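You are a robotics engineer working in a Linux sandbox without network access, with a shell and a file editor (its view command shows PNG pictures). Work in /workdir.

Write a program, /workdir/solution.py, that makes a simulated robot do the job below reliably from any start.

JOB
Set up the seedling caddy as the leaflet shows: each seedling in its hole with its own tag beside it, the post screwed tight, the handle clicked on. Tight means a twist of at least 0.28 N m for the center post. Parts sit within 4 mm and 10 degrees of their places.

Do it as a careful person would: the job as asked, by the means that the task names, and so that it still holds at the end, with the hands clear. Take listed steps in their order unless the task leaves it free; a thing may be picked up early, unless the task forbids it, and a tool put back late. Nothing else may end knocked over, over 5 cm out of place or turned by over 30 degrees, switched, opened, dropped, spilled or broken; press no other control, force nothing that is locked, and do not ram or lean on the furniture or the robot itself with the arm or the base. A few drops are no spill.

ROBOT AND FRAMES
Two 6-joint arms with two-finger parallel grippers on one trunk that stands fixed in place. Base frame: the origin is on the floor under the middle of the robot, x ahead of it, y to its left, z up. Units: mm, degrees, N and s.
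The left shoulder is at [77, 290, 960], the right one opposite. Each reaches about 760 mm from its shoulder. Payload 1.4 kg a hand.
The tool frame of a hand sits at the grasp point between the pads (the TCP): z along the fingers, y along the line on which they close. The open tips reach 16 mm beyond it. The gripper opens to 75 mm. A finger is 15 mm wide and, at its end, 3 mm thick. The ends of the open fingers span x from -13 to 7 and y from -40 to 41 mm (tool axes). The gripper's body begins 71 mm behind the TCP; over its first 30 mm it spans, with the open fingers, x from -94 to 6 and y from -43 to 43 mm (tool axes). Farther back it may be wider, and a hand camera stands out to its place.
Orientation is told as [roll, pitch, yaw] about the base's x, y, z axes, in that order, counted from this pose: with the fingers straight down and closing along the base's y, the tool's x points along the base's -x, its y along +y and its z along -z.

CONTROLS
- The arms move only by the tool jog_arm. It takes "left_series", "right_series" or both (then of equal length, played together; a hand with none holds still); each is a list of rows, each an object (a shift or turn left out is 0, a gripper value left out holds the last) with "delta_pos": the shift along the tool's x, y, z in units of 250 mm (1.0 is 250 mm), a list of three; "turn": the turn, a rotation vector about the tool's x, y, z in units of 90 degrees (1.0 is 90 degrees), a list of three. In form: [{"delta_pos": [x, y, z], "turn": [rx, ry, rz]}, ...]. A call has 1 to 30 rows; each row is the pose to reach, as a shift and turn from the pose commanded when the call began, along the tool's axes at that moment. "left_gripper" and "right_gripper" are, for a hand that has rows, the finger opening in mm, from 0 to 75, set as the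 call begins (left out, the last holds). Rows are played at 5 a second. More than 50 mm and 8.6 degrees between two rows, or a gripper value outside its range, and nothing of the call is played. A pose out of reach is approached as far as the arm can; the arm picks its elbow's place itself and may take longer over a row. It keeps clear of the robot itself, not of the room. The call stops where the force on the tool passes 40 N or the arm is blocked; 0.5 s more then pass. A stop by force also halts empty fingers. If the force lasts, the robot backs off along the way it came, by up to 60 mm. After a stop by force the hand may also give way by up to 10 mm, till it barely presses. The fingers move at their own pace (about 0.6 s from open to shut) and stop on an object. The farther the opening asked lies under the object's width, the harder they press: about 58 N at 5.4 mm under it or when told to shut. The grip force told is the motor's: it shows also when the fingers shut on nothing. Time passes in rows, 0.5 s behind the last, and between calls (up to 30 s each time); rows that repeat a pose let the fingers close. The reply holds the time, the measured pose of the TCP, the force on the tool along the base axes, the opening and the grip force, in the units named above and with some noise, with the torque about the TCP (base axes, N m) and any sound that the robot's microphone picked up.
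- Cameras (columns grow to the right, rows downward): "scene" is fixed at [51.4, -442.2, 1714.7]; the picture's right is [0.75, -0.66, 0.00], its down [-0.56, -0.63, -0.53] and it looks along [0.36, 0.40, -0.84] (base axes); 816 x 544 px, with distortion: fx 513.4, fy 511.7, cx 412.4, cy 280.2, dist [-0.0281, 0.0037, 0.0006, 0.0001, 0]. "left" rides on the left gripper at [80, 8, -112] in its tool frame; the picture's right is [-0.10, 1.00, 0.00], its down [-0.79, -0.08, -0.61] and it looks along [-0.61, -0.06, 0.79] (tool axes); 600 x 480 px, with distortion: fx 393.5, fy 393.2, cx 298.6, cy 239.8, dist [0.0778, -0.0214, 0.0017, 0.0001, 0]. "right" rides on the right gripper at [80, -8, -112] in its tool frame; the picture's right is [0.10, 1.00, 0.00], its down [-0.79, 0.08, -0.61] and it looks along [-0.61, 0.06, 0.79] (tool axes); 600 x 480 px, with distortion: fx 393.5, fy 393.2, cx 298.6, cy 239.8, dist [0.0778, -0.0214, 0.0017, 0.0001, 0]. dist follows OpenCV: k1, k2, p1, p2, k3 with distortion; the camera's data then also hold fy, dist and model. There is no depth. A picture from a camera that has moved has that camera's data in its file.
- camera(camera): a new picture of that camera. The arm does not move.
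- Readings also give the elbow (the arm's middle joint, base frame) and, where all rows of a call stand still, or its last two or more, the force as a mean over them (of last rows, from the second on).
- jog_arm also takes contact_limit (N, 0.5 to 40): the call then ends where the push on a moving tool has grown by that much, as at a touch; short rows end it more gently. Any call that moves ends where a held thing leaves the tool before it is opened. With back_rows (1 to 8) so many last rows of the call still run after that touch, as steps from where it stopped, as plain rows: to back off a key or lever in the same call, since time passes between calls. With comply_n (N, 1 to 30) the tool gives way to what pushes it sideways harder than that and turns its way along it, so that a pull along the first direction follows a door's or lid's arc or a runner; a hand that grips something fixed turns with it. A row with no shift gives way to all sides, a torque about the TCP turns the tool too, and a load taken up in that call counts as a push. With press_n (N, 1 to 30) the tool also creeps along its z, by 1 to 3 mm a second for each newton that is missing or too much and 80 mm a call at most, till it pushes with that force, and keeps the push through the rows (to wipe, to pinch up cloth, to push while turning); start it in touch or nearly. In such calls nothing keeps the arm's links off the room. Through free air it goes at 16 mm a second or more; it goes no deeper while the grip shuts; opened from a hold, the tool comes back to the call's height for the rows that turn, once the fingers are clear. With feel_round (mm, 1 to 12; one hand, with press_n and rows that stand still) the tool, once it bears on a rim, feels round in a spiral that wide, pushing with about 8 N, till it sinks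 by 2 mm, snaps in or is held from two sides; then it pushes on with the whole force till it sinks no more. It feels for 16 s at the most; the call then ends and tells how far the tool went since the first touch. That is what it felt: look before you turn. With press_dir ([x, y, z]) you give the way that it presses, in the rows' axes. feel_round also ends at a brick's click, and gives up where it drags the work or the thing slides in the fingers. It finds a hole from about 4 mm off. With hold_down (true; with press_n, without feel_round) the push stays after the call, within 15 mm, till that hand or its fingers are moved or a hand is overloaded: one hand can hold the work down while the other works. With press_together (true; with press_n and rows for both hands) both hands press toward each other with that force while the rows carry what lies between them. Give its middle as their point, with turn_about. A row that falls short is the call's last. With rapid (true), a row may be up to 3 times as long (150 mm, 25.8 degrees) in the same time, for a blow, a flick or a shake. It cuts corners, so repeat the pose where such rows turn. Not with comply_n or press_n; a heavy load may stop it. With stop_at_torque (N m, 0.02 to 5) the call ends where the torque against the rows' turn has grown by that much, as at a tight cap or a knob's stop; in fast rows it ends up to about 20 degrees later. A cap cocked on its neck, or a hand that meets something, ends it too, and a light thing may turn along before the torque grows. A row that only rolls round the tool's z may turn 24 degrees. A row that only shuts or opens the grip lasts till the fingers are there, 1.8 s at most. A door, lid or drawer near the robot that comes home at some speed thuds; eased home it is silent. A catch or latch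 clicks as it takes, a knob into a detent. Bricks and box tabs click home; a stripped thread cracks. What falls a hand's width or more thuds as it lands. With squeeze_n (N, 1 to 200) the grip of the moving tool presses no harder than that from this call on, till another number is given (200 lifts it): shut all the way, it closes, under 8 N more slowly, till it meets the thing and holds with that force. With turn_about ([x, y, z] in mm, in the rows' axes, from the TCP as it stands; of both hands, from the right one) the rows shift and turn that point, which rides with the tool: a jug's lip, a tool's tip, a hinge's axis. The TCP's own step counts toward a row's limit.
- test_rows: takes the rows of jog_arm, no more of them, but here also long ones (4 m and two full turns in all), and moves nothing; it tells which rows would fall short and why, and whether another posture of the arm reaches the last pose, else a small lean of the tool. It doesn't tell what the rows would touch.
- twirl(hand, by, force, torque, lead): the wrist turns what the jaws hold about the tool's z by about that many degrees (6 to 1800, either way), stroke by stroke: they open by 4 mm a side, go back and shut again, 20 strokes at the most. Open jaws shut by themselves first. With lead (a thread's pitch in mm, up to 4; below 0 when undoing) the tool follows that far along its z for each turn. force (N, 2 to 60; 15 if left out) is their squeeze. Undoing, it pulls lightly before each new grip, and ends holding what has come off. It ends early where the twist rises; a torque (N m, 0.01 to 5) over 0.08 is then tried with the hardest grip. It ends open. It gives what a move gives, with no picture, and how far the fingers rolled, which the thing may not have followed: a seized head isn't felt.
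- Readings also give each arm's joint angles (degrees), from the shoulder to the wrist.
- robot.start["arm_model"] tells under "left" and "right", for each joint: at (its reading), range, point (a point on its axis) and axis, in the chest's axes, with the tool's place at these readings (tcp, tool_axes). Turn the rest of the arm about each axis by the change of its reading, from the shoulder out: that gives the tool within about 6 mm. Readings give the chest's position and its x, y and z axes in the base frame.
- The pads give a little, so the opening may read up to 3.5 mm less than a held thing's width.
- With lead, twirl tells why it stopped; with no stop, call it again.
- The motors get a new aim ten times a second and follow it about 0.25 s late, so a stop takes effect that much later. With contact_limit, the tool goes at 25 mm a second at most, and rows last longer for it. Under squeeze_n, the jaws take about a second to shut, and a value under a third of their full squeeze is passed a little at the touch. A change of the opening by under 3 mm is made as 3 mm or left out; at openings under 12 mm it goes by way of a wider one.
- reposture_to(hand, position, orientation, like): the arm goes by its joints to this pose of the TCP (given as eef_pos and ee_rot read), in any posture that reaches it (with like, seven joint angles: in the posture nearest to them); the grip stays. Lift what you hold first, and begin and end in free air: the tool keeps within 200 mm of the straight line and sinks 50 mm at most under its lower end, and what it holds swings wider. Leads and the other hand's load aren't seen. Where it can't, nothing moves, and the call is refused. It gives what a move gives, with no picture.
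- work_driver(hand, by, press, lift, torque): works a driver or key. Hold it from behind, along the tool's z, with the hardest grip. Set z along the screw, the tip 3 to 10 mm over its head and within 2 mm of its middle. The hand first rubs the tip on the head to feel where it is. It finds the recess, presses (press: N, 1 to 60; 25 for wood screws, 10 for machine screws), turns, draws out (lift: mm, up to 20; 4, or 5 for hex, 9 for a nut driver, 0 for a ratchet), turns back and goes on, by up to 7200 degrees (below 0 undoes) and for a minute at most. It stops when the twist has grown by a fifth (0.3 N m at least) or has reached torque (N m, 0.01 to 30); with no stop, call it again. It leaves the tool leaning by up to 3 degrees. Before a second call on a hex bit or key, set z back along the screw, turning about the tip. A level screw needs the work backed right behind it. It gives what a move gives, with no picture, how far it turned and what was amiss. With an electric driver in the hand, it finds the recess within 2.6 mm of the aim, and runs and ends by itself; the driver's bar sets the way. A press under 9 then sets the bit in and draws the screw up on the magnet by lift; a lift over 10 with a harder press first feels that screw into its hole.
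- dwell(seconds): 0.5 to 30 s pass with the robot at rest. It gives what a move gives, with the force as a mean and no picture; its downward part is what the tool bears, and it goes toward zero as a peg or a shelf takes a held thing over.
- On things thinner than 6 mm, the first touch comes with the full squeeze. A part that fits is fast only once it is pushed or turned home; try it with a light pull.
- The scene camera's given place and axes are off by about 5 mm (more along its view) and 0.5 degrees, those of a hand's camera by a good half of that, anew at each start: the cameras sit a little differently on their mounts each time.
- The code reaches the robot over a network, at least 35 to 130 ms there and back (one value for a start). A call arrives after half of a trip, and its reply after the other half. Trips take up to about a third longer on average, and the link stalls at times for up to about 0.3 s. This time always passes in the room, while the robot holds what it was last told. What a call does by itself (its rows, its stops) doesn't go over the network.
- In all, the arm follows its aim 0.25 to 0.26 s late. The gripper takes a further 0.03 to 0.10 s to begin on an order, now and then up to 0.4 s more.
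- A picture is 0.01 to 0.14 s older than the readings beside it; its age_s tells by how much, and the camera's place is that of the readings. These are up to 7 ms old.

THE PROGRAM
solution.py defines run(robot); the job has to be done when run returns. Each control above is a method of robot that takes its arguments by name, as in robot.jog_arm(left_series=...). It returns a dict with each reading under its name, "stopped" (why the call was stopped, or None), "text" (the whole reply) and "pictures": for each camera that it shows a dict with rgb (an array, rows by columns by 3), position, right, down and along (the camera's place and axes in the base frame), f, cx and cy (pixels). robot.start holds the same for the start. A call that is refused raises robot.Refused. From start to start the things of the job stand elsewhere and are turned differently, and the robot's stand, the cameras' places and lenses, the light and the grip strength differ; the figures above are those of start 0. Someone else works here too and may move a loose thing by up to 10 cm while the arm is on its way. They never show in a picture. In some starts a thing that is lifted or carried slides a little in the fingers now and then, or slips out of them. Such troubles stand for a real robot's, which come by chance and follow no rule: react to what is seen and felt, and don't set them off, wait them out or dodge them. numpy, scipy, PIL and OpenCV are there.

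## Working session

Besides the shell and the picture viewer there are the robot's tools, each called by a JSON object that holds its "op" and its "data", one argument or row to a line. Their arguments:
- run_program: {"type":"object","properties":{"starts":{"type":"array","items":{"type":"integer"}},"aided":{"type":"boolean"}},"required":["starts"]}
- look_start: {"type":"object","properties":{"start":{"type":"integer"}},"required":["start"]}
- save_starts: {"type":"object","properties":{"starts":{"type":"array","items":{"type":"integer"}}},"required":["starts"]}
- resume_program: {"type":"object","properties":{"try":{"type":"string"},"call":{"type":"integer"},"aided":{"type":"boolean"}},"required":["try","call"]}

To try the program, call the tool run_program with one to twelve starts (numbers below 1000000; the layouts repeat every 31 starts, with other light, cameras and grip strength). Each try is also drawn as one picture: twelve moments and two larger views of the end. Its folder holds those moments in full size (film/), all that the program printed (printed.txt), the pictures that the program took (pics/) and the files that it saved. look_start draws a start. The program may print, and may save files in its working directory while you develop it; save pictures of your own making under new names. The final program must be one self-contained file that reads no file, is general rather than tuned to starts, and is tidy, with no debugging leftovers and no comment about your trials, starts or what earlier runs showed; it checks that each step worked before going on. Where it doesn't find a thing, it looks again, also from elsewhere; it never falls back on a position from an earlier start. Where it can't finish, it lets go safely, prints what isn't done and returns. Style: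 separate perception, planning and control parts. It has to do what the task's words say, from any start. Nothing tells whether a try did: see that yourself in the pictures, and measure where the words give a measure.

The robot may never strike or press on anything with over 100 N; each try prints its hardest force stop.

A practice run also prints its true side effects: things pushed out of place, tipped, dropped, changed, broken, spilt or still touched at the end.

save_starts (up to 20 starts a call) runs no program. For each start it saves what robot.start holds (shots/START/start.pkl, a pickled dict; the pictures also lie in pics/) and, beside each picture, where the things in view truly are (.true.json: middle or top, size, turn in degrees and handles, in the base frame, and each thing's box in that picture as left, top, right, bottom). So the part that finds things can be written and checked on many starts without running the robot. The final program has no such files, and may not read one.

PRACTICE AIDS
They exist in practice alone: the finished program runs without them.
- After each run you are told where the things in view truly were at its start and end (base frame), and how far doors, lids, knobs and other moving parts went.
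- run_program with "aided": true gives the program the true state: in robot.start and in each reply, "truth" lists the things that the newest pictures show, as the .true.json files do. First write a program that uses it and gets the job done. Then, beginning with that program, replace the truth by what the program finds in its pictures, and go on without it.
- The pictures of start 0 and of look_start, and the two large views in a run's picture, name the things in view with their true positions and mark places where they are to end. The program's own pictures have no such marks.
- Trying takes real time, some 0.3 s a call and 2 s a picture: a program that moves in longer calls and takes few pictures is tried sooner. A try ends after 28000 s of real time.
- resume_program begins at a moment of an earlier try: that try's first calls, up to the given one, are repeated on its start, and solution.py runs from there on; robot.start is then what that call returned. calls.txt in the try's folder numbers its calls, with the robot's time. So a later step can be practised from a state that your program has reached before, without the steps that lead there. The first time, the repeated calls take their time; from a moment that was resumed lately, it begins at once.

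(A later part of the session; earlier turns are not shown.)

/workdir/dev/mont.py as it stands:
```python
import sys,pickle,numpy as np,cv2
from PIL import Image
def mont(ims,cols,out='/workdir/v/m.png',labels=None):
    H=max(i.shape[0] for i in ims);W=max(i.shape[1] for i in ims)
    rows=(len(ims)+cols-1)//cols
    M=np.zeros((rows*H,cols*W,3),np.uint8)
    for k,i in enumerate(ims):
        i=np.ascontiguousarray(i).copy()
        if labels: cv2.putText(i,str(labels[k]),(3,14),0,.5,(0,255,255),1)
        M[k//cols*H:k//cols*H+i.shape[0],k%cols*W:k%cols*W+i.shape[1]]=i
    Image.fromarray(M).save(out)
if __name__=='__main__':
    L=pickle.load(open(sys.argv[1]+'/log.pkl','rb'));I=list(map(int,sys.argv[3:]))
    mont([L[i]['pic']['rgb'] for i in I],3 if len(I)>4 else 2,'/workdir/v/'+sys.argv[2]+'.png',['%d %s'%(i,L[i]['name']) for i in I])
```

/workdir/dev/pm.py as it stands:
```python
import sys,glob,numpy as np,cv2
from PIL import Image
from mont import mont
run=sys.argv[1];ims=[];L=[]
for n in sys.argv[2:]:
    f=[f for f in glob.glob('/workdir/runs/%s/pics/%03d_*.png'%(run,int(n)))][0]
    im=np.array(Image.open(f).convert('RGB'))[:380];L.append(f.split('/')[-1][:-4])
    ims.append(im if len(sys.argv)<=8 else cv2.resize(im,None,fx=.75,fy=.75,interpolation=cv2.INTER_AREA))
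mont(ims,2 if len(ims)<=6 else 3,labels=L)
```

```bash
cd /workdir/dev; cat src/47_world.py
```

```text
# ---------------------------------------------------------------------------------------------------
# Perception: keeping track of the things
# ---------------------------------------------------------------------------------------------------

STOCK = {TRAY: 1, PLATE: 1, POST: 1, HANDLE: 1, CUP: 6, TAG: 6}
PUSHED = spread_of((5, 5, 2), (3, 3, 5))
SHOVED = spread_of((5, 5, 0.2), (0.05, 0.05, 3))
GRIPPED = spread_of((1.3, 0.5, 1.3), (1.5, 2.5, 1.5))
SLIDE, PIVOT = 7.0, 15.0
PINCH, PAD_GIVE = 8 * Z, 0.8


@dataclass(eq=False)
class Thing:
    """A part of the caddy.

    While it is held, in_tool is its pose in the hand. Taken is that pose as the fingers shut on it, gripped as the
    last slide left it, and sighted as the hand's own camera last showed it.
    """
    shape: Shape
    frame: np.ndarray
    spread: np.ndarray
    votes: np.ndarray = field(default_factory=lambda: np.zeros(3))
    last_seen: int = 0
    doubted: bool = False
    settled: bool = False
    in_tool: np.ndarray = None
    taken: np.ndarray = None
    gripped: np.ndarray = None
    sighted: np.ndarray = None

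    @property
    def kind(self):
        return KINDS[self.votes.argmax()] if self.votes.max() > 2 * np.sort(self.votes)[1] + 0.15 else None

    @property
    def name(self):
        return f"{self.kind} {self.shape.name}" if self.kind else self.shape.name

    @property
    def middle(self):
        return carry(self.frame, self.shape.centre)

    @property
    def tilt(self):
        return angle_between(self.frame[:3, 2], Z)

    @property
    def rest(self):
        return min(self.shape.rests, key=lambda rest: abs(rest.tilt - self.tilt))

    @property
    def held(self):
        return self.in_tool is not None

    @property
    def is_landmark(self):
        return self.shape in Calibration.LANDMARKS and not self.held


class World:
    """What the pictures have shown so far."""

    def __init__(self):
        self.calibration = Calibration()
        self.things = []
        self.covered = False
        self.bystander, self.bystander_solids = None, []
        self.pictures = 0
        self.finger_fits = {1: 0, -1: 0}
        self.landmark_fits = {1: 0, -1: 0}

    def all(self, shape):
        return [thing for thing in self.things if thing.shape is shape]

    def one(self, shape):
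        return next(iter(self.all(shape)), None)

    def lacks(self, shape):
        return sum(thing.held or not thing.doubted for thing in self.all(shape)) < STOCK[shape]

    def just_saw(self, thing):
        """Whether the last picture showed the thing, or the caddy on which it has its place."""
        return self.pictures in (thing.last_seen, thing.settled and self.base.last_seen)

    @property
    def base(self):
        """The thing by which the caddy is seen: the tray, or the plate once that covers it."""
        return self.one(PLATE if self.covered else TRAY)

    @property
    def bench(self):
        """The bench's frame: level, where the tray stood at first."""
        frame = self.calibration.landmark(BENCH)
        return pose((*frame[:2, 3], BOARD_TOP), rot(Z, wrapped(heading(frame[:3, 0]), 180)))

    @property
    def caddy(self):
        """The frame of the berths, which is the tray's."""
        frame = self.base.frame @ pose(-PLATE_SEAT * self.covered * Z)
        return frame @ pose(axes=rot(Z, 180 * (frame[0, 0] < 0)))

    def over_caddy(self, points):
        return np.all(np.abs(carry(inverse(self.caddy), points)[..., :2]) < (98, 122), -1)

    def anchor(self, thing):
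        """The landmark with which a thing moves."""
        if self.covered and self.over_caddy(thing.middle):
            return PLATE
        return thing.shape if thing.is_landmark else BENCH

    def riders(self):
        return [thing for thing in self.things if self.anchor(thing) is self.base.shape and not thing.held]

    def solids(self, without=()):
        placed = [(solid, thing.frame) for thing in self.things if thing not in without for solid in thing.shape.solids]
        if self.base:
            bench = self.bench
            placed += [(solid, bench) for solid in BENCH.solids]
        return placed + [(solid, np.eye(4)) for solid in TRUNK.solids] + self.bystander_solids

    def stand_by(self, stance):
        """Notes an arm that stands still over the bench while the other one moves and looks; None if there is none."""
        self.bystander, self.bystander_solids = stance, []
        if stance:
            self.bystander_solids = arm_solids(stance.side, stance.read, self.calibration.tool(stance), stance.opening)

    def supports(self, shape):
        """Places all over the bench at which a thing could lie."""
        spacing = max(4.0, shape.radius / 14)
        x, y = grid(np.arange(-280, 230, spacing), np.arange(-620, 560, spacing))
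        heights = np.where((np.abs(x + 20) < 175) & (np.abs(y) < 430), 0, TABLE_TOP - BOARD_TOP)
        places = carry(self.bench, np.column_stack([x, y, heights]))
        places[self.over_caddy(places), 2] = BOARD_TOP + (PLATE_SEAT if self.covered else TRAY_FLOOR)
        if shape is CUP:
            holes = carry(self.caddy, [(*at, 0) for at in LEAFLET])
            places[length((places[:, None] - holes)[..., :2]).min(1) < 12, 2] = BOARD_TOP + TRAY_FLOOR
        return places

    def put(self, thing, frame, spread):
        """Notes that a thing should now rest at this pose. It is doubted till a picture bears that out."""
        thing.frame, thing.spread, thing.in_tool, thing.doubted, thing.settled = frame, spread, None, True, False
        if thing.is_landmark:
            self.calibration.place_landmark(thing.shape, frame, spread)
            if BENCH not in self.calibration.origins:
                self.calibration.copy_landmark(TRAY, BENCH)

    def cover(self):
        """Notes that the plate lies level on the tray."""
        plate, self.covered = self.one(PLATE), True
        height = self.one(TRAY).frame[2, 3] + PLATE_SEAT
        plate.frame = pose((*plate.frame[:2, 3], height), rot(Z, heading(plate.frame[:3, 0])))
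        self.calibration.place_landmark(PLATE, plate.frame, spread_of((1, 1, 0.2), (0.05, 0.05, 0.3)))

    def touch_caddy(self, shift):
        """Allows for the caddy having slid by about so much."""
        self.calibration.loosen(self.base.shape, spread_of((shift, shift, 0.05), (0.02, 0.02, shift / 2)))

    def move_caddy(self, change):
        for thing in self.riders():
            thing.frame = change @ thing.frame
        self.calibration.place_landmark(self.base.shape, self.base.frame, SHOVED)


class Observer:
    """Takes one picture into the world: follows what is known, doubts what has gone, searches for what is missing."""

    def __init__(self, world, view, stance):
        self.world, self.calibration, self.view, self.stance = world, world.calibration, view, stance
        self.holder = world.bystander or stance
        self.surprised = False

    def observe(self):
        world, side = self.world, self.stance.side
        world.pictures += 1
        self.calibration.arrive(self.stance)
        self.view.frame = self.calibration.camera(self.stance)
        self.carry_along()
        if world.finger_fits[side] < 3 and self.stance.opening > 70:
            self.fit_fingers()
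        self.view.hide_fingers(self.calibration.tool(self.stance), self.stance.opening)
        if world.base:
            self.follow_caddy()
        else:
            x, y = grid(np.arange(300, 700, 14), np.arange(-250, 400, 14))
            self.search(TRAY, np.column_stack([x, y, np.full(len(x), BOARD_TOP)]))
        loose = [shape for shape in STOCK if shape is not TRAY and not (shape is PLATE and world.covered)]
        for shape in loose:
            for thing in world.all(shape):
                self.follow(thing)
        for shape in loose:
            if world.lacks(shape) and world.landmark_fits[side] >= 2:
                self.search(shape, world.supports(shape))

    def carry_along(self):
        for thing in self.world.things:
            if thing.held:
                thing.frame = self.calibration.tool(self.holder) @ thing.in_tool
        self.world.stand_by(self.world.bystander)

    def fit_fingers(self):
        landmark = functools.partial(self.calibration.tool, self.stance)
        fit = fit_edges(self.view, lambda tool: finger_edges(self.view, tool, self.stance.opening),
                        *self.calibration.expect(self.view, self.stance, landmark), None, 30)
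        if fit.quality > 0.6:
            self.calibration.absorb(self.view, self.stance, landmark, fit)
            self.world.finger_fits[self.stance.side] += 1

    def matcher(self, thing=None):
        """A matcher that is blind to the leaflet and to the other things, but for the caddy's base."""
        world = self.world
        others = [other for other in world.things
                  if other is not thing and not other.doubted and not (other.is_landmark and world.covered)]
        covers = [carry(other.frame, solid.corners) for other in others for solid in other.shape.solids]
        if world.base:
            covers.append(carry(world.bench, LEAFLET_FACE))
        return Matcher(self.view, covers)

    def vagueness(self, thing):
        """The spread that the calibration leaves in where a resting thing shows."""
        anchor, landmark = self.world.anchor(thing), self.calibration.landmark
        if anchor not in self.calibration.origins:
            return self.calibration.expect(self.view, self.stance, lambda states: thing.frame)[1]
        on_anchor = inverse(landmark(anchor)) @ thing.frame
        return self.calibration.expect(self.view, self.stance, lambda states: landmark(anchor, states) @ on_anchor)[1]

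    def measure(self, thing, disturbed=False):
        """Fits a thing's edges where it should be, or farther around if it may have been disturbed."""
        if thing.held:
            return self.measure_held(thing, disturbed)
        spread = self.vagueness(thing) + (not thing.is_landmark) * thing.spread
        if not disturbed or thing is self.world.base:
            return self.best_fit(thing, thing.frame, spread + disturbed * SHOVED)
        spread += PUSHED
        by_colour = self.matcher(thing).climb(thing.rest.patches, thing.frame, spread)[0]
        fits = [self.best_fit(thing, thing.frame, spread, [None, by_colour])]
        if thing.shape is PLATE:
            # Most of the plate's edges also match when it is taken to be one row of holes off.
            fits += [self.best_fit(thing, fits[0].frame @ pose(rows * HOLE_PITCH * Y), spread) for rows in (-1, 1)]
        return max(fits, key=lambda fit: fit.merit)

    def measure_held(self, thing, disturbed):
        """A held thing can slide up or down and pivot between the pads, and a cup is squeezed oval."""
        holder, shape, from_aside = self.holder, thing.shape, self.holder is not self.stance
        tool, gripped = self.calibration.tool(holder), thing.sighted if from_aside else thing.gripped
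        spread, starts, squash = GRIPPED.copy(), [None], np.eye(4)
        if disturbed:
            ways = np.array([[*tool[2, :3] * (SLIDE, 0, SLIDE), 0, 0, 0], [0, 0, 0, 0, PIVOT, 0],
                             [0, 0, 0, *shape.roll * gripped[:3, 1]]])
            spread += ways.T @ ways
            steps = np.column_stack(grid([-1, 0], np.linspace(-2, 2, 7), [-2, 0, 2] if shape.roll else [0]))
            starts = [tool @ thing.taken, *tool @ nudged(pose(PINCH), steps @ ways) @ pose(-PINCH) @ gripped]
        if shape.yields:
            across, along = gripped[1, :3], np.cross(gripped[1, :3], Z)
            dent = 1 - (holder.opening + PAD_GIVE) / shape.width
            squash[:3, :3] += dent * (np.outer(along, along) / 4 - np.outer(across, across))
        lever = np.eye(6)
        lever[:3, 3:] = np.radians(np.cross(np.eye(3), gripped[:3, 3] - PINCH)).T
        lever = np.kron(np.eye(2), tool[:3, :3]) @ lever
        spread = lever @ spread @ lever.T
        if from_aside:
            spread += self.calibration.expect(self.view, self.stance,
                                              lambda states: self.calibration.tool(holder, states) @ gripped)[1]
        return self.best_fit(thing, tool @ gripped, spread, starts, squash)

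    def best_fit(self, thing, expected, spread, starts=(None,), squash=np.eye(4)):
        placed = self.world.solids([thing])
        return max((fit_shape(self.view, thing.shape, placed, expected, spread, start, squash) for start in starts),
                   key=lambda fit: fit.merit)

    def follow(self, thing):
        """Returns whether the picture speaks against the thing being where it should be."""
        fit = self.measure(thing)
        loose_plate = thing.shape is PLATE and not self.world.covered
        if fit.quality < (0.8 if thing.held or loose_plate else 0.7) and fit.seen >= (90 if thing.is_landmark else 20):
            wider = self.measure(thing, disturbed=True)
            foreshortened = thing.held and thing.shape.needs_spotter and self.holder is self.stance
            better = wider.merit > 1.25 * fit.merit if loose_plate else wider.agreed > 1.15 * fit.agreed + 3
            if wider.holds and better and (wider.quality > fit.quality + 0.35 or not foreshortened):
                fit = wider
                if thing.held:
                    thing.gripped = thing.sighted = inverse(self.calibration.tool(self.holder)) @ fit.frame
                elif loose_plate:
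                    self.world.put(thing, fit.frame, PUSHED)
                elif thing.is_landmark:
                    self.calibration.loosen(thing.shape, SHOVED)
        if fit.holds:
            self.accept(thing, fit)
        gone = fit.seen >= (70 if thing.is_landmark else 25) and fit.quality < 0.45
        if gone and not thing.settled and not thing.doubted:
            thing.doubted = self.surprised = True
        return gone

    def follow_caddy(self):
        """Follows the caddy's base, and searches round its old place if it has gone."""
        world, base, plate = self.world, self.world.base, self.world.one(PLATE)
        hidden = plate not in (None, base) and not plate.held and length((plate.frame - base.frame)[:2, 3]) < 10
        if hidden or not self.follow(base):
            return
        base.doubted = True
        floor = carry(base.frame, base.shape.corners)[:, 2].min()
        x, y = grid(np.arange(-130, 131, 10), np.arange(-130, 131, 10))
        places = np.column_stack([x, y, 0 * x]) + (*base.frame[:2, 3], floor)
        for frame, _ in Matcher(self.view).search(base.shape, base.rest, places, 2):
            yaw = wrapped(heading(frame[:3, 0]) - heading(base.frame[:3, 0]), 180)
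            change = nudged(base.frame, (*(frame - base.frame)[:2, 3], 0, 0, 0, yaw)) @ inverse(base.frame)
            placed = [(solid, change @ thing.frame) for thing in world.riders() if thing is not base
                      for solid in thing.shape.solids]
            fit = fit_shape(self.view, base.shape, placed, change @ base.frame, SHOVED + self.vagueness(base))
            if fit.quality > 0.7 and fit.agreed > 80:
                world.move_caddy(change)
                self.accept(base, fit)
                return

    def accept(self, thing, fit):
        thing.last_seen, thing.doubted = self.world.pictures, False
        if thing.is_landmark:
            self.recalibrate(thing.shape, fit)
        elif thing.held:
            thing.frame, thing.in_tool = fit.frame, inverse(self.calibration.tool(self.holder)) @ fit.frame
            if self.holder is self.stance:
                thing.sighted = thing.in_tool
        else:
            loose = fit.spread + self.vagueness(thing) + spread_of(1.5, 1.5)
            thing.frame = fit.frame
            thing.spread = np.linalg.inv(np.linalg.inv(loose) + np.linalg.inv(thing.rest.spread))
        if thing.shape.kind_colours:
            thing.votes = thing.votes + kind_votes(self.view, thing.shape, thing.frame, self.world.solids([thing]))

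    def recalibrate(self, shape, fit):
        """Takes a landmark's fit into the calibration. Each thing keeps its pose against its anchor."""
        world, landmark = self.world, self.calibration.landmark
        anchors = [world.anchor(thing) for thing in world.things]
        on_anchors = [inverse(landmark(anchor)) @ thing.frame for thing, anchor in zip(world.things, anchors)]
        self.calibration.absorb(self.view, self.stance, functools.partial(landmark, shape), fit)
        world.landmark_fits[self.stance.side] += fit.agreed > 80
        for thing, anchor, on_anchor in zip(world.things, anchors, on_anchors):
            thing.frame = landmark(anchor) @ on_anchor
        self.carry_along()

    def search(self, shape, places):
        world = self.world
        for rest in shape.rests:
            for frame, score in self.matcher().search(shape, rest, places, STOCK[shape] + 3):
                if score > 0.3 and world.lacks(shape) and self.matcher().score(rest.patches, frame[None])[0] > 0.3:
                    middle = carry(frame, shape.centre)
                    support = places[length((places - middle)[:, :2]).argmin(), 2]
                    laid = shape.resting(rest.tilt, heading(-frame[:3, 2] if rest.tilt else frame[:3, 0]))
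                    self.consider(Thing(shape, shifted(laid, (*middle[:2], support)), rest.spread), frame)

    def consider(self, thing, start):
        """Lets a find join the world if its edges bear it out. It takes the place of a doubted thing."""
        world, shape = self.world, thing.shape
        doubted = [other for other in world.all(shape) if other.doubted and not other.held]
        spread = thing.spread + self.vagueness(thing)
        fit = fit_shape(self.view, shape, world.solids(doubted), thing.frame, spread, start)
        votes = kind_votes(self.view, shape, fit.frame, []) if shape.kind_colours else np.ones(1)
        gaps = {other: length(other.middle - carry(fit.frame, shape.centre)) for other in world.all(shape)}
        twice = any(gap < 25 for other, gap in gaps.items() if other not in doubted)
        if fit.quality < 0.78 or fit.agreed <= max(20, 0.7 * shape.radius) or votes.max() < 0.15 or twice:
            return
        same = [other for other in doubted if gaps[other] < 25]
        akin = [other for other in doubted if other.kind in (None, KINDS[votes.argmax()])]
        if same or len(gaps) == STOCK[shape]:
            if not same + akin:
                return
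            world.things.remove(min(same or akin, key=gaps.get))
        world.things.append(thing)
        world.put(thing, thing.frame, thing.spread)
        self.accept(thing, fit)
```

```bash
cd /workdir/dev; head -c 29000 src/60_control.py
```

```text
# ---------------------------------------------------------------------------------------------------
# Control: the joints are springs with friction, so commands lead the wanted readings and shake them loose
# ---------------------------------------------------------------------------------------------------

class Arm:
    FRICTION = np.array([0.25, 1.0, 0.6, 0.8, 0.45, 0.45])
    STIFFNESS = np.radians([80, 75, 80, 14, 13, 13])
    DITHER = np.array([0.3, 1.3, -0.9, 1.1, 0.6, 0.7])
    ROWS = 30

    def __init__(self, robot, hand, calibration):
        self.robot, self.hand, self.side, self.calibration = robot, hand, SIDES[hand], calibration
        self.reply = robot.start
        self.command, self.command_known = self.read, False
        self.droop = np.array([0, -0.2, -0.25, 0, 0, 0])
        self.sounds = ""

    def reading(self, name):
        return self.reply[f"{self.hand}_{name}"]

    @property
    def read(self):
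        axes = Rotation.from_euler("xyz", self.reading("ee_rot"), degrees=True).as_matrix() @ FINGERS_DOWN
        return joints_for(self.side, pose(self.reading("eef_pos"), axes))

    @property
    def opening(self):
        return self.reading("grip_width")

    @property
    def stance(self):
        return Stance(self.side, self.read, self.command, self.opening)

    @property
    def tool(self):
        return self.calibration.tool(self.stance)

    def readings_for(self, tools):
        return np.clip(self.calibration.readings_for(self.side, tools), LOWEST - 3, HIGHEST)

    def take_picture(self):
        picture = self.robot.camera(camera=self.hand)["pictures"][self.hand]
        axes = Rotation.from_matrix(np.column_stack([picture[name] for name in ("right", "down", "along")])).as_matrix()
        read = joints_for(self.side, pose(picture["position"], axes) @ inverse(camera_mount(self.side)))
        command = np.clip(self.command, read - 2 * self.FRICTION, read + 2 * self.FRICTION)
        return View(picture), Stance(self.side, read, command, self.opening)

    def reset_command(self):
        """Commands the present pose outright. Rows count from the command, which is unknown after a stop."""
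        self.command = self.read
        with contextlib.suppress(self.robot.Refused):
            self.reply = self.robot.reposture_to(hand=self.hand, position=self.reading("eef_pos"),
                                                 orientation=self.reading("ee_rot"), like=self.reading("joint angles"))
            self.command_known = True

    def play(self, commands, opening=None, **options):
        """Plays joint commands as rows."""
        commands = self.playable(np.clip(commands, LOWEST - 6, HIGHEST + 1))
        if opening is not None:
            options[f"{self.hand}_gripper"] = float(np.clip(opening, 0, 75))
        for first in range(0, len(commands), self.ROWS):
            chunk = commands[first:first + self.ROWS]
            steps = inverse(tool_at(self.side, self.command)) @ tool_at(self.side, chunk)
            options[f"{self.hand}_series"] = [
                {"delta_pos": (step[:3, 3] / 250).tolist(), "turn": (turn_of(step) / 90).tolist()} for step in steps]
            self.reply, self.command = self.robot.jog_arm(**options), chunk[-1]
            self.sounds += self.reply.get("heard") or ""
            stop = self.reply["stopped"] or "it cannot get there" * ("out of reach" in self.reply["text"])
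            if stop:
                self.command, self.command_known = self.read, "now the measured one" in stop
                if "torque grew" in stop:
                    return
                raise Trouble(f"the {self.hand} arm stopped: {stop}")

    def follow(self, legs, extra=0.0, **options):
        """Passes through runs of joint readings, leading each joint by its friction and pausing between the runs."""
        commands = [self.command[None]]
        for leg in legs:
            if len(leg) > 1:
                lead = self.FRICTION * np.tanh(np.gradient(leg, axis=0) * (len(leg) - 1) / 0.5)
                commands += [leg + self.droop + extra + 0.9 * lead]
        commands += [commands[-1][-1:]]
        self.play(np.vstack(commands[1:]), **options)

    def playable(self, commands):
        """The commands, with more of them where a row would be too long."""
        pairs = np.stack([np.vstack([self.command, commands[:-1]]), commands], 1)
        return np.vstack([np.vstack([subdivided(self.side, pair, 45, 7.5)[1:-1], pair[1]]) for pair in pairs])

    def travel(self, corners):
        if not self.command_known:
            self.reset_command()
        self.follow([subdivided(self.side, pair, 32, 6) for pair in np.stack([corners[:-1], corners[1:]], 1)])

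    def slide(self, *tools, step=7.0):
        """Moves the tool along straight lines."""
        legs = []
        for start, end in zip((self.tool, *tools), tools):
            change = change_between(start, end)
            count = int(np.ceil(max(length(change[:3]) / step, length(change[3:]) / 4)))
            legs.append(self.readings_for(nudged(start, np.linspace(0, 1, count + 1)[:, None] * change)))
        self.follow(legs)

    def shake(self, commands, strengths):
        """Plays each command with a swing of the dither, to and fro by turns."""
        swings = np.outer(strengths * (-1) ** np.arange(len(strengths)), self.DITHER)
        self.play(np.repeat(commands + swings, 2, 0))

    def settle(self, tool, tolerance=1.0, point=np.zeros(3), tries=3):
        """Brings a point that rides with the tool to its place, within the tolerance if it can."""
        wanted = self.readings_for(tool)
        for _ in range(tries):
            if length((carry(self.tool, point) - carry(tool, point)) * (1, 1, 0.5)) < tolerance:
                break
            self.shake(wanted + self.droop, np.linspace(1, 0.5, 6))
            self.droop = np.clip(self.droop + 0.3 * (wanted - self.read), -self.FRICTION / 2, self.FRICTION / 2)

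    def effort(self, joints, point, push):
        """How far the joints must be commanded beyond their readings to push down on a point."""
        true = joints + self.calibration.joint_errors(self.side, joints)
        return joint_torques(self.side, true, point, -push * Z) / self.STIFFNESS

    def lean(self, command):
        """Eases the command over to another while the hand is held in place by what it touches."""
        steps = subdivided(self.side, np.array([self.command, command]), 12, 3)
        self.play(np.vstack([steps[1:], command]))

    def wiggle(self, tool, point):
        """Shakes the hand toward a pose, with a light push down on a point that rides with it."""
        joints = self.readings_for(tool)
        self.shake(joints + self.effort(joints, carry(tool, point), 1.5), np.linspace(1, 0.5, 4))

    def step_back(self):
        """Draws the hand back from what it looks at, as far as that goes."""
        with contextlib.suppress(Trouble):
            self.play([joints_for(self.side, tool_at(self.side, self.command) @ pose(-30 * Planner.SIGHT))])

    def relax(self):
        self.lean(self.read)

    def pause(self, seconds):
        self.reply = self.robot.dwell(seconds=seconds)

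    def set_fingers(self, opening, squeeze=200.0):
        """Opens or shuts the fingers, and waits till they rest."""
        self.play(np.tile(self.command, (5, 1)), opening, squeeze_n=squeeze)
        for _ in range(6):
            before = self.opening
            if abs(before - opening) < 3:
                break
            self.play(np.tile(self.command, (3, 1)))
            if abs(self.opening - before) < 0.4:
                break


class Worker:
    """Looks, fetches and sets down, with one arm at a time."""

    def __init__(self, robot):
        self.world = World()
        self.planner = Planner(self.world)
        self.arms = {side: Arm(robot, hand, self.world.calibration) for hand, side in SIDES.items()}
        self.arm = self.arms[1]
        self.held = self.plan = self.source = self.taken_by = None
        self.spotter_out, self.refusals, self.slides = False, 0, 0

    @property
    def skin(self):
        hand = hand_skin(self.arm.side, self.arm.opening)
        return np.vstack([hand, carry(self.held.in_tool, self.held.shape.skin)]) if self.held else hand

    def look(self):
        """Takes a picture into the world. One that surprises is taken again, since the arm may still have swayed."""
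        for again in (True, False):
            observer = Observer(self.world, *self.arm.take_picture())
            observer.observe()
            if not (again and observer.surprised):
                return observer.view.eye
            self.arm.pause(2)

    def failure(self, tool, message):
        """A trouble after which plans keep away from a tool pose."""
        self.planner.shunned[self.arm.side].append(tool)
        return Trouble(message)

    def use(self, side):
        if side != self.arm.side:
            self.park()
            self.arm = self.arms[side]

    def park(self):
        self.travel(self.planner.park(self.arm.side))

    def travel(self, joints):
        for _ in range(3):
            corners = self.planner.route(self.arm.side, self.arm.read, joints, self.skin, [self.held])
            if corners is not None:
                return self.arm.travel(corners)
            self.withdraw([self.held])
        raise Trouble("the hand has no clear way")

    def go(self, tool, opening=None):
        """Travels to a tool pose. The fingers narrow before the way, or widen after it."""
        if opening is not None and opening < self.arm.opening - 3:
            self.arm.set_fingers(opening)
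        self.travel(self.arm.readings_for(tool))
        if opening is not None and opening > self.arm.opening + 3:
            self.arm.set_fingers(opening)

    def view(self, target, distance, earlier, without=(), toward=Z):
        """Looks at a point from somewhere new, with the arm in use if that can."""
        floor = BOARD_TOP + 140 * any(map(self.world.lacks, STOCK))
        for side in (self.arm.side,) if self.held else (self.arm.side, -self.arm.side):
            tool = self.planner.lookout(side, target, distance, earlier, floor, [*without, self.held], toward)
            if tool is not None:
                self.use(side)
                self.go(tool, None if self.held else 75)
                earlier.append(self.look())
                return

    @contextlib.contextmanager
    def other_arm(self):
        """Changes to the free arm for a while. The arm in use stands still with what it holds."""
        arm, held = self.arm, self.held
        if held:
            held.frame = arm.tool @ held.in_tool
        self.world.stand_by(arm.stance)
        self.arm, self.held = self.arms[-arm.side], None
        try:
            yield
        finally:
            self.arm, self.held = arm, held
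            self.world.stand_by(None)

    def call_spotter(self):
        """Sends the free arm to where it sees the held thing and the mouth of its berth from the side, if it can."""
        thing, mouth = self.held, carry(self.world.caddy @ self.plan.goal, self.plan.berth.depth * Z)
        with self.other_arm():
            tool = self.planner.side_view(self.arm.side, thing, mouth)
            if tool is not None:
                self.spotter_out = True
                self.go(tool)

    def dismiss_spotter(self):
        if self.spotter_out:
            with self.other_arm():
                self.park()
            self.spotter_out = False

    def check(self):
        """Looks at the caddy, with the spotter if there is one."""
        with self.other_arm() if self.spotter_out else contextlib.nullcontext():
            self.look()

    def transfer(self, thing, berth):
        for makeshift in (False, True):
            plan = Errand(self.planner, thing, berth, self.arm.side, makeshift).plan()
            if plan:
                return plan
        raise Trouble(f"there is no way to bring the {thing.name} to its place")

    def preview(self, thing, berth):
        """Looks at a berth from where the hand will be, for a thing that will hide it."""
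        plan = self.transfer(thing, berth)
        self.use(plan.side)
        self.go(shifted(self.world.caddy @ plan.goal @ plan.grasp, (berth.depth + 25) * Z), 75)
        self.look()

    def approach(self, thing, berth):
        """Brings the open hand before a thing and looks at it there, till the plan suits what is seen."""
        for _ in range(4):
            plan, planned = self.transfer(thing, berth), inverse(self.world.bench) @ thing.frame
            tool = thing.frame @ plan.grasp
            self.use(plan.side)
            self.go(shifted(tool, STANDOFF * plan.way_in), plan.opening)
            self.look()
            if not self.world.just_saw(thing) or thing.kind != berth.kind:
                thing.doubted = True
                raise self.failure(tool, f"the {berth.name} is not where it was")
            change = change_between(self.world.bench @ planned, thing.frame)
            if length(change[:3]) < 6 and length(change[3:]) < 6:
                return plan
        raise self.failure(tool, f"the {thing.name} is not seen in one place")

    def grips(self, shape):
        return 0.75 * shape.width < self.arm.opening < shape.width + 3

    def grip(self, thing, berth):
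        """Shuts the fingers on a thing in a way that suits its berth. Returns the plan."""
        plan = self.approach(thing, berth)
        arm, tool = self.arm, thing.frame @ plan.grasp
        arm.slide(tool)
        arm.settle(tool, 1.8)
        arm.set_fingers(0, thing.shape.squeeze)
        if not self.grips(thing.shape):
            thing.doubted = True
            raise self.failure(tool, f"the fingers missed the {thing.name}")
        return plan

    def let_go(self, plan):
        self.arm.relax()
        self.arm.set_fingers(plan.opening)
        self.held = None
        self.world.touch_caddy(0.6)
        self.arm.slide(shifted(self.arm.tool, STANDOFF * plan.way_out))
        self.look()

    def take(self, thing, berth):
        self.plan = self.grip(thing, berth)
        depth = HOLDER_TOP if thing.shape is TAG else 0.0
        self.source = Berth(thing.shape, (inverse(self.world.caddy) @ thing.frame)[None], depth)
        tool = thing.frame @ self.plan.grasp
        off_aim = carry(inverse(self.arm.tool), tool[:3, 3]) * (1, 0, 1)
        thing.in_tool = thing.taken = thing.gripped = thing.sighted = shifted(inverse(self.plan.grasp), off_aim)
        self.held, self.taken_by, self.refusals, self.slides = thing, self.plan, 0, 0
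        for arm in self.arms.values():
            arm.sounds = ""
        self.arm.slide(shifted(tool, LIFT * Z))
        self.look()

    def drag(self, thing, shift, rise):
        """Slides the caddy by one of its parts. Pulling up by some rise keeps it from tipping."""
        goal = inverse(self.world.caddy) @ shifted(thing.frame, shift)
        plan = self.grip(thing, Berth(thing.shape, goal[None]))
        arm, start = self.arm, self.arm.tool
        shift = (self.world.caddy @ goal - thing.frame)[:3, 3]
        arm.slide(shifted(start, rise * Z), shifted(start, shift + rise * Z), step=5)
        arm.settle(shifted(start, shift + rise * Z), 1.5)
        arm.slide(shifted(start, shift))
        self.world.move_caddy(pose((arm.tool - start)[:3, 3] * (1, 1, 0)))
        self.let_go(plan)

    def hover(self, height):
        """The tool pose that holds the thing so high over its goal."""
        return shifted(self.world.caddy @ self.plan.goal, height * Z) @ inverse(self.held.in_tool)

    def offset(self):
        """Where the held thing is, counted from its goal."""
        return (self.arm.tool @ self.held.in_tool - self.world.caddy @ self.plan.goal)[:3, 3]

    def has_slid(self):
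        """Whether the held thing has left the planned grasp. One that keeps seeming to is given more leeway."""
        change = change_between(self.plan.grasp, inverse(self.held.in_tool))
        return max(length(change[:3]), length(change[3:])) > max(6, 3 * self.slides)

    def replan(self, berth):
        """Plans anew for the held thing. No plan is left if there is no way."""
        self.plan, self.slides = None, self.slides + 1
        self.plan = self.transfer(self.held, berth)

    def carry_over(self, berth):
        """Brings the held thing over its goal, and plans anew if it has slid in the fingers."""
        for _ in range(6):
            if not self.grips(self.held.shape):
                raise Trouble(f"the {self.held.name} has slipped out")
            if self.has_slid():
                self.replan(berth)
            self.go(self.hover(self.plan.berth.depth + HOVER))
            self.look()
            if self.world.base.doubted:
                raise Trouble("the caddy is not where it was")
            if not self.has_slid() and length(self.offset()[:2]) < 25:
                return
        raise Trouble(f"the {self.held.name} keeps sliding")

    def sunk(self):
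        """How far the held thing is below the mouth of its berth."""
        return self.plan.berth.depth - self.offset()[2]

    def peck(self, aim):
        """Lowers the held thing onto the mouth of its berth. A snug one that begins to sink is wiggled in."""
        arm = self.arm
        arm.slide(shifted(self.hover(self.plan.berth.depth - 9), aim), step=4.5)
        if self.held.shape.snug and 1.2 < self.sunk() < 5:
            arm.wiggle(shifted(arm.tool, -6 * Z), self.held.in_tool[:3, 3])
        if self.spotter_out:
            self.check()

    def enter(self):
        """Pecks round the mouth of a berth till the held thing goes in."""
        arm, shape, depth = self.arm, self.held.shape, self.plan.berth.depth
        arm.slide(self.hover(depth + 6))
        if shape.needs_spotter:
            self.call_spotter()
        if self.spotter_out:
            self.check()
        misses, aim = [], np.zeros(3)
        for count in range(1, 25):
            if self.has_slid():
                raise Trouble(f"the {self.held.name} has slid in the fingers")
            if not misses:
                arm.settle(self.hover(depth + 6), 0.7 * shape.leeway, self.held.in_tool[:3, 3])
            self.peck(aim)
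            beside = np.any(np.abs(self.offset()[:2]) > shape.astray)
            if self.sunk() > min(4.5, 0.55 * depth) and not beside:
                return
            misses.append(self.offset())
            up = shifted(arm.tool, (11 + self.sunk()) * Z) if beside else shifted(self.hover(depth + 11), aim)
            aim = next_aim(aim, misses, shape.leeway)
            arm.slide(up, shifted(self.hover(depth + 11), aim))
            if count % shape.pecks_per_look == 0:
                self.world.touch_caddy(0.5)
                self.check()
        raise self.failure(self.hover(0), f"the {self.held.name} does not go in")

    def is_down(self):
        """Whether the held thing is at its goal. One that seems to be below it is not where it is taken to be."""
        deepest = -6.5 if self.held.shape.yields else -4.5
        return length(self.offset()) < 6.5 and self.offset()[2] > deepest and not self.held.doubted

    def lower(self):
        """Lowers the held thing till it bears. If it is not in its place it is kept, unless that goes on happening."""
        self.arm.slide(self.hover(-3))
        self.arm.wiggle(self.hover(-3), self.held.in_tool[:3, 3])
        if not self.is_down():
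            self.check()
        if not self.is_down() and self.refusals < 2:
            self.refusals += 1
            raise self.failure(self.hover(0), f"the {self.held.name} does not go down into its place")

    def set_down(self, berth):
        self.carry_over(berth)
        thing, plan = self.held, self.plan
        if plan.berth.depth:
            self.enter()
        self.lower()
        self.world.put(thing, self.world.caddy @ plan.goal, spread_of((2, 2, 1.5), (2, 2, 3)))
        self.let_go(plan)
        if self.spotter_out:
            self.check()
        self.dismiss_spotter()

    def lay_aside(self):
        """Sets the held thing down wherever that is easiest."""
        thing, side = self.held, self.arm.side
        berths = [self.source, *Errand(self.planner, thing, self.source, side).stopovers()]
        plans = [Errand(self.planner, thing, berth, side).search([], NEVER) for berth in berths]
        self.plan = min(filter(None, plans), key=lambda plan: plan.cost, default=None)
        if self.plan:
            self.set_down(self.plan.berth)
        else:
            self.hand_back()

    def hand_back(self):
        """Lets the held thing go where it was taken, with the hand as it was then."""
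        frame = self.world.caddy @ self.source.poses[0]
        tool, corners = frame @ self.taken_by.grasp, self.held.shape.corners
        slid_down = carry(frame, corners)[:, 2].min() - carry(tool @ self.held.in_tool, corners)[:, 2].min()
        tool = shifted(tool, slid_down * Z)
        self.go(shifted(tool, LIFT * Z))
        self.arm.slide(tool)
        self.world.put(self.held, frame, ASKEW)
        self.let_go(replace(self.taken_by, way_out=self.taken_by.way_in))

    def recover(self):
        """After a trouble: notes a lost thing, and gets the hand clear."""
        arm, other, thing = self.arm, self.arms[-self.arm.side], self.held
        if self.spotter_out:
            self.planner.shunned[other.side].append(other.tool)
            other.step_back()
        if not arm.command_known:
            arm.reset_command()
        arm.relax()
        if thing and thing.held and not self.grips(thing.shape):
            below = (*carry(arm.tool @ thing.in_tool, thing.shape.centre)[:2], BOARD_TOP)
            self.world.put(thing, shifted(thing.shape.resting(thing.shape.rests[0].tilt, 0.0), below), ASKEW)
        if not (thing and thing.held):
            self.held = None
            arm.set_fingers(max(arm.opening + 12, 30))
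        if self.world.base:
            self.world.touch_caddy(2)
        self.dismiss_spotter()
        self.withdraw([self.held])

    def withdraw(self, without):
        self.arm.slide(self.planner.escape(self.arm.side, self.arm.tool, self.skin, without))


class Fitter(Worker):
    """Also screws the post and presses the handle on."""
    TWIST_STOP, TWIST, TWIST_SQUEEZE, HOLD_DOWN, MOST_TURNS = 0.45, 0.55, 42.0, 9.0, 8
    PUSHES = (12, 18, 24, 29, 34)

    def screw(self, post):
        """Turns the post stroke by stroke till it is tight."""
        side, grasps = self.planner.sweep(post)
        span = self.planner.SWEEP_STEP * (len(grasps) - 1)
        self.use(side)
        middle = shifted(grasps[len(grasps) // 2], post.frame[:3, 3])
        self.go(self.planner.escape(side, middle, hand_skin(side, POST.opening), [post]), POST.opening)
        self.look()
        self.arm.slide(self.post_axis(post) @ grasps[len(grasps) // 2])
        for _ in range(int(self.MOST_TURNS * 360 / span)):
            self.arm.follow([self.arc(self.post_axis(post), grasps[0], 0, 7)])
            self.look()
            tight = self.stroke(self.post_axis(post), grasps[0], span)
            self.world.touch_caddy(1.5)
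            if tight:
                self.withdraw([post])
                self.look()
                return
        raise Trouble("the post does not get tight")

    def post_axis(self, post):
        if not self.world.just_saw(post):
            raise Trouble("the post is not seen on the stud")
        height = np.clip(carry(inverse(self.world.caddy), post.frame[:3, 3])[2], POST_SEAT, POST_SEAT + THREAD)
        return pose(carry(self.world.caddy, height * Z))

    def swing(self, grasp):
        """How far the hand has come round, clockwise from a grasp."""
        return wrapped(heading(grasp[:3, 1]) - heading(self.arm.tool[:3, 1]) - 90) + 90

    def arc(self, axis, grasp, end, step):
        angles = np.linspace(self.swing(grasp), end, int(abs(end - self.swing(grasp)) / step) + 2)
        return self.arm.readings_for(axis @ pose(axes=rot(Z, -angles)) @ grasp)

    def stroke(self, axis, grasp, span):
        """Grips, turns and lets go. Returns whether the post is tight."""
        arm, tight = self.arm, False

        def twist(end, step, **options):
            """Turns while pushing down, which keeps the caddy from turning along. Returns the twist at the end."""
            joints = self.arc(axis, grasp, min(end, span), step)
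            push = arm.effort(joints, carry(axis, POST_GRIP * Z), self.HOLD_DOWN)
            arm.follow([joints], push, **options)
            return arm.reading("torque")[2]

        if length((arm.tool - axis @ grasp)[:3, 3]) > 6:
            arm.slide(axis @ grasp)
        arm.settle(axis @ grasp, 2.0)
        arm.set_fingers(0, self.TWIST_SQUEEZE)
        if not self.grips(POST):
            raise Trouble("the fingers missed the post")
        for _ in range(30):
            if tight or self.swing(grasp) > span - 8:
                break
            felt = twist(self.swing(grasp) + 5, 2.5)
            tight = felt > self.TWIST
            if felt < self.TWIST / 2:
                twist(span, self.planner.SWEEP_STEP, stop_at_torque=self.TWIST_STOP)
        arm.relax()
        arm.set_fingers(POST.opening)
        return tight

    def press(self, handle):
        """Pushes on the handle with the shut fingertips, harder and harder till it clicks."""
        side, tool = self.planner.push(carry(handle.frame, HANDLE_TOP * Z), [handle])
        on_handle = inverse(pose(carry(handle.frame, HANDLE_TOP * Z))) @ tool
        self.use(side)
        arm = self.arm
        self.go(shifted(tool, LIFT * Z), 40)
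        self.look()
        if not self.world.just_saw(handle):
            raise Trouble("the handle is not seen on the post")
        top = carry(self.world.caddy @ HANDLE_LOOSE.poses[0], HANDLE_TOP * Z)
        tool = shifted(on_handle, top)
        arm.set_fingers(0, 20)
        arm.slide(shifted(tool, 4 * Z))
        arm.settle(shifted(tool, 4 * Z), 1.5, FINGERTIP * Z)
        joints = arm.readings_for(shifted(tool, -2 * Z))
        for push in self.PUSHES:
            arm.lean(joints + arm.effort(joints, top, push))
            if self.clicked:
                break
        arm.relax()
        self.world.touch_caddy(1.5)
        arm.slide(shifted(tool, LIFT * Z))
        arm.set_fingers(40)
        self.look()

    @property
    def clicked(self):
        return any(sound in arm.sounds for arm in self.arms.values() for sound in ("snap", "click"))
```

View /workdir/runs/040_start197/film.png

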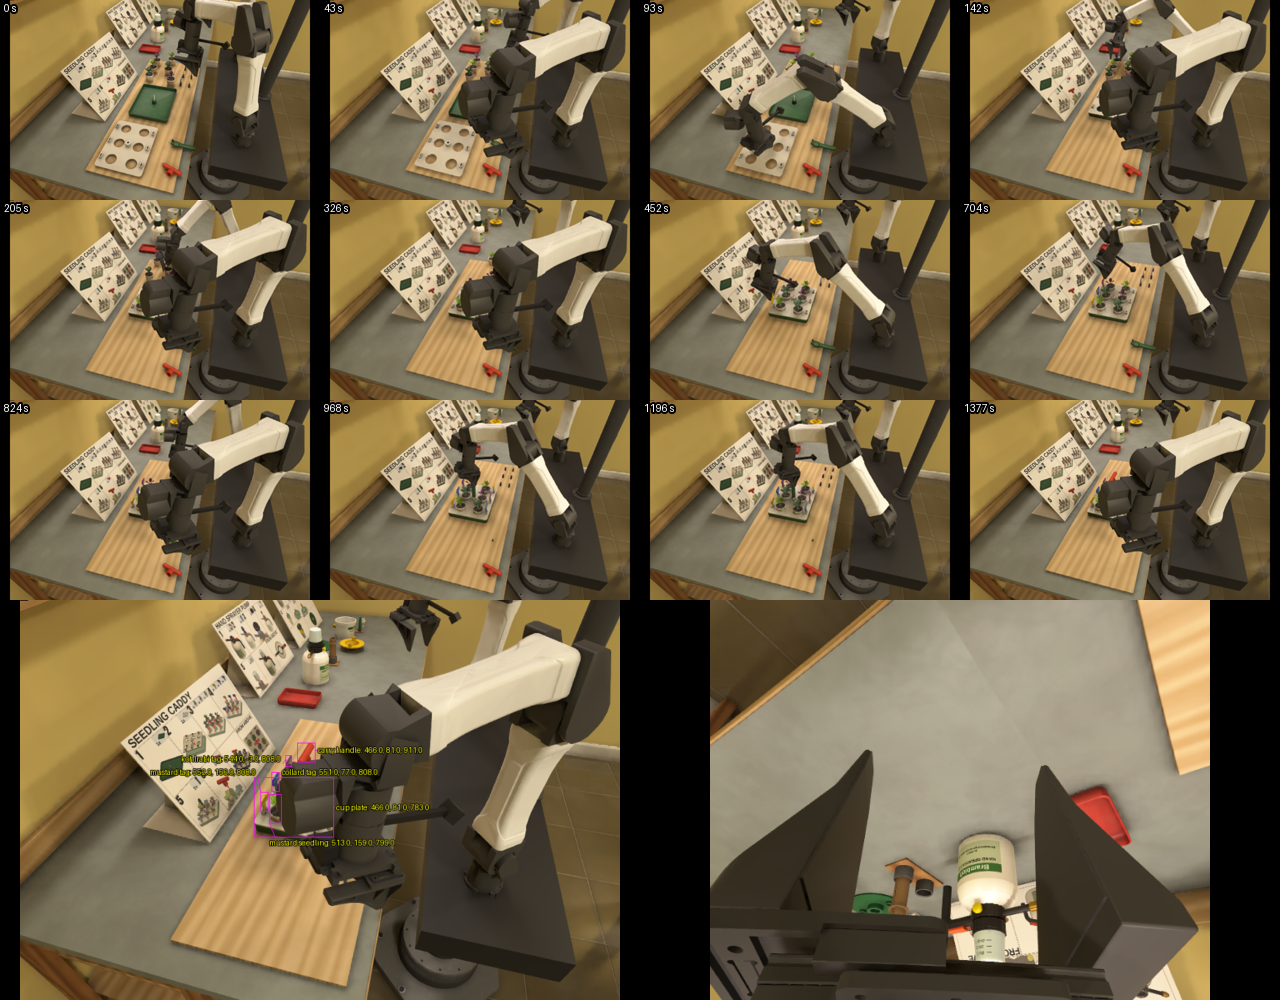

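```bash
cd /workdir/dev; ls ../runs/040_start197/pics/*.png | tail -8; python3 pm.py 040_start197 673 675 678 680 686 687; cp /workdir/v/m.png /workdir/v/m197.png; ls ../runs/040_start213/pics/*.png | tail -8; python3 pm.py 040_start213 681 685 696 700 702 704; cp /workdir/v/m.png /workdir/v/m213.png
```

```text
../runs/040_start197/pics/665_left.png
../runs/040_start197/pics/668_left.png
../runs/040_start197/pics/673_left.png
../runs/040_start197/pics/675_left.png
../runs/040_start197/pics/678_right.png
../runs/040_start197/pics/680_right.png
../runs/040_start197/pics/686_left.png
../runs/040_start197/pics/687_right.png
../runs/040_start213/pics/674_right.png
../runs/040_start213/pics/680_left.png
../runs/040_start213/pics/681_right.png
../runs/040_start213/pics/685_left.png
../runs/040_start213/pics/696_left.png
../runs/040_start213/pics/700_left.png
../runs/040_start213/pics/702_left.png
../runs/040_start213/pics/704_left.png
```

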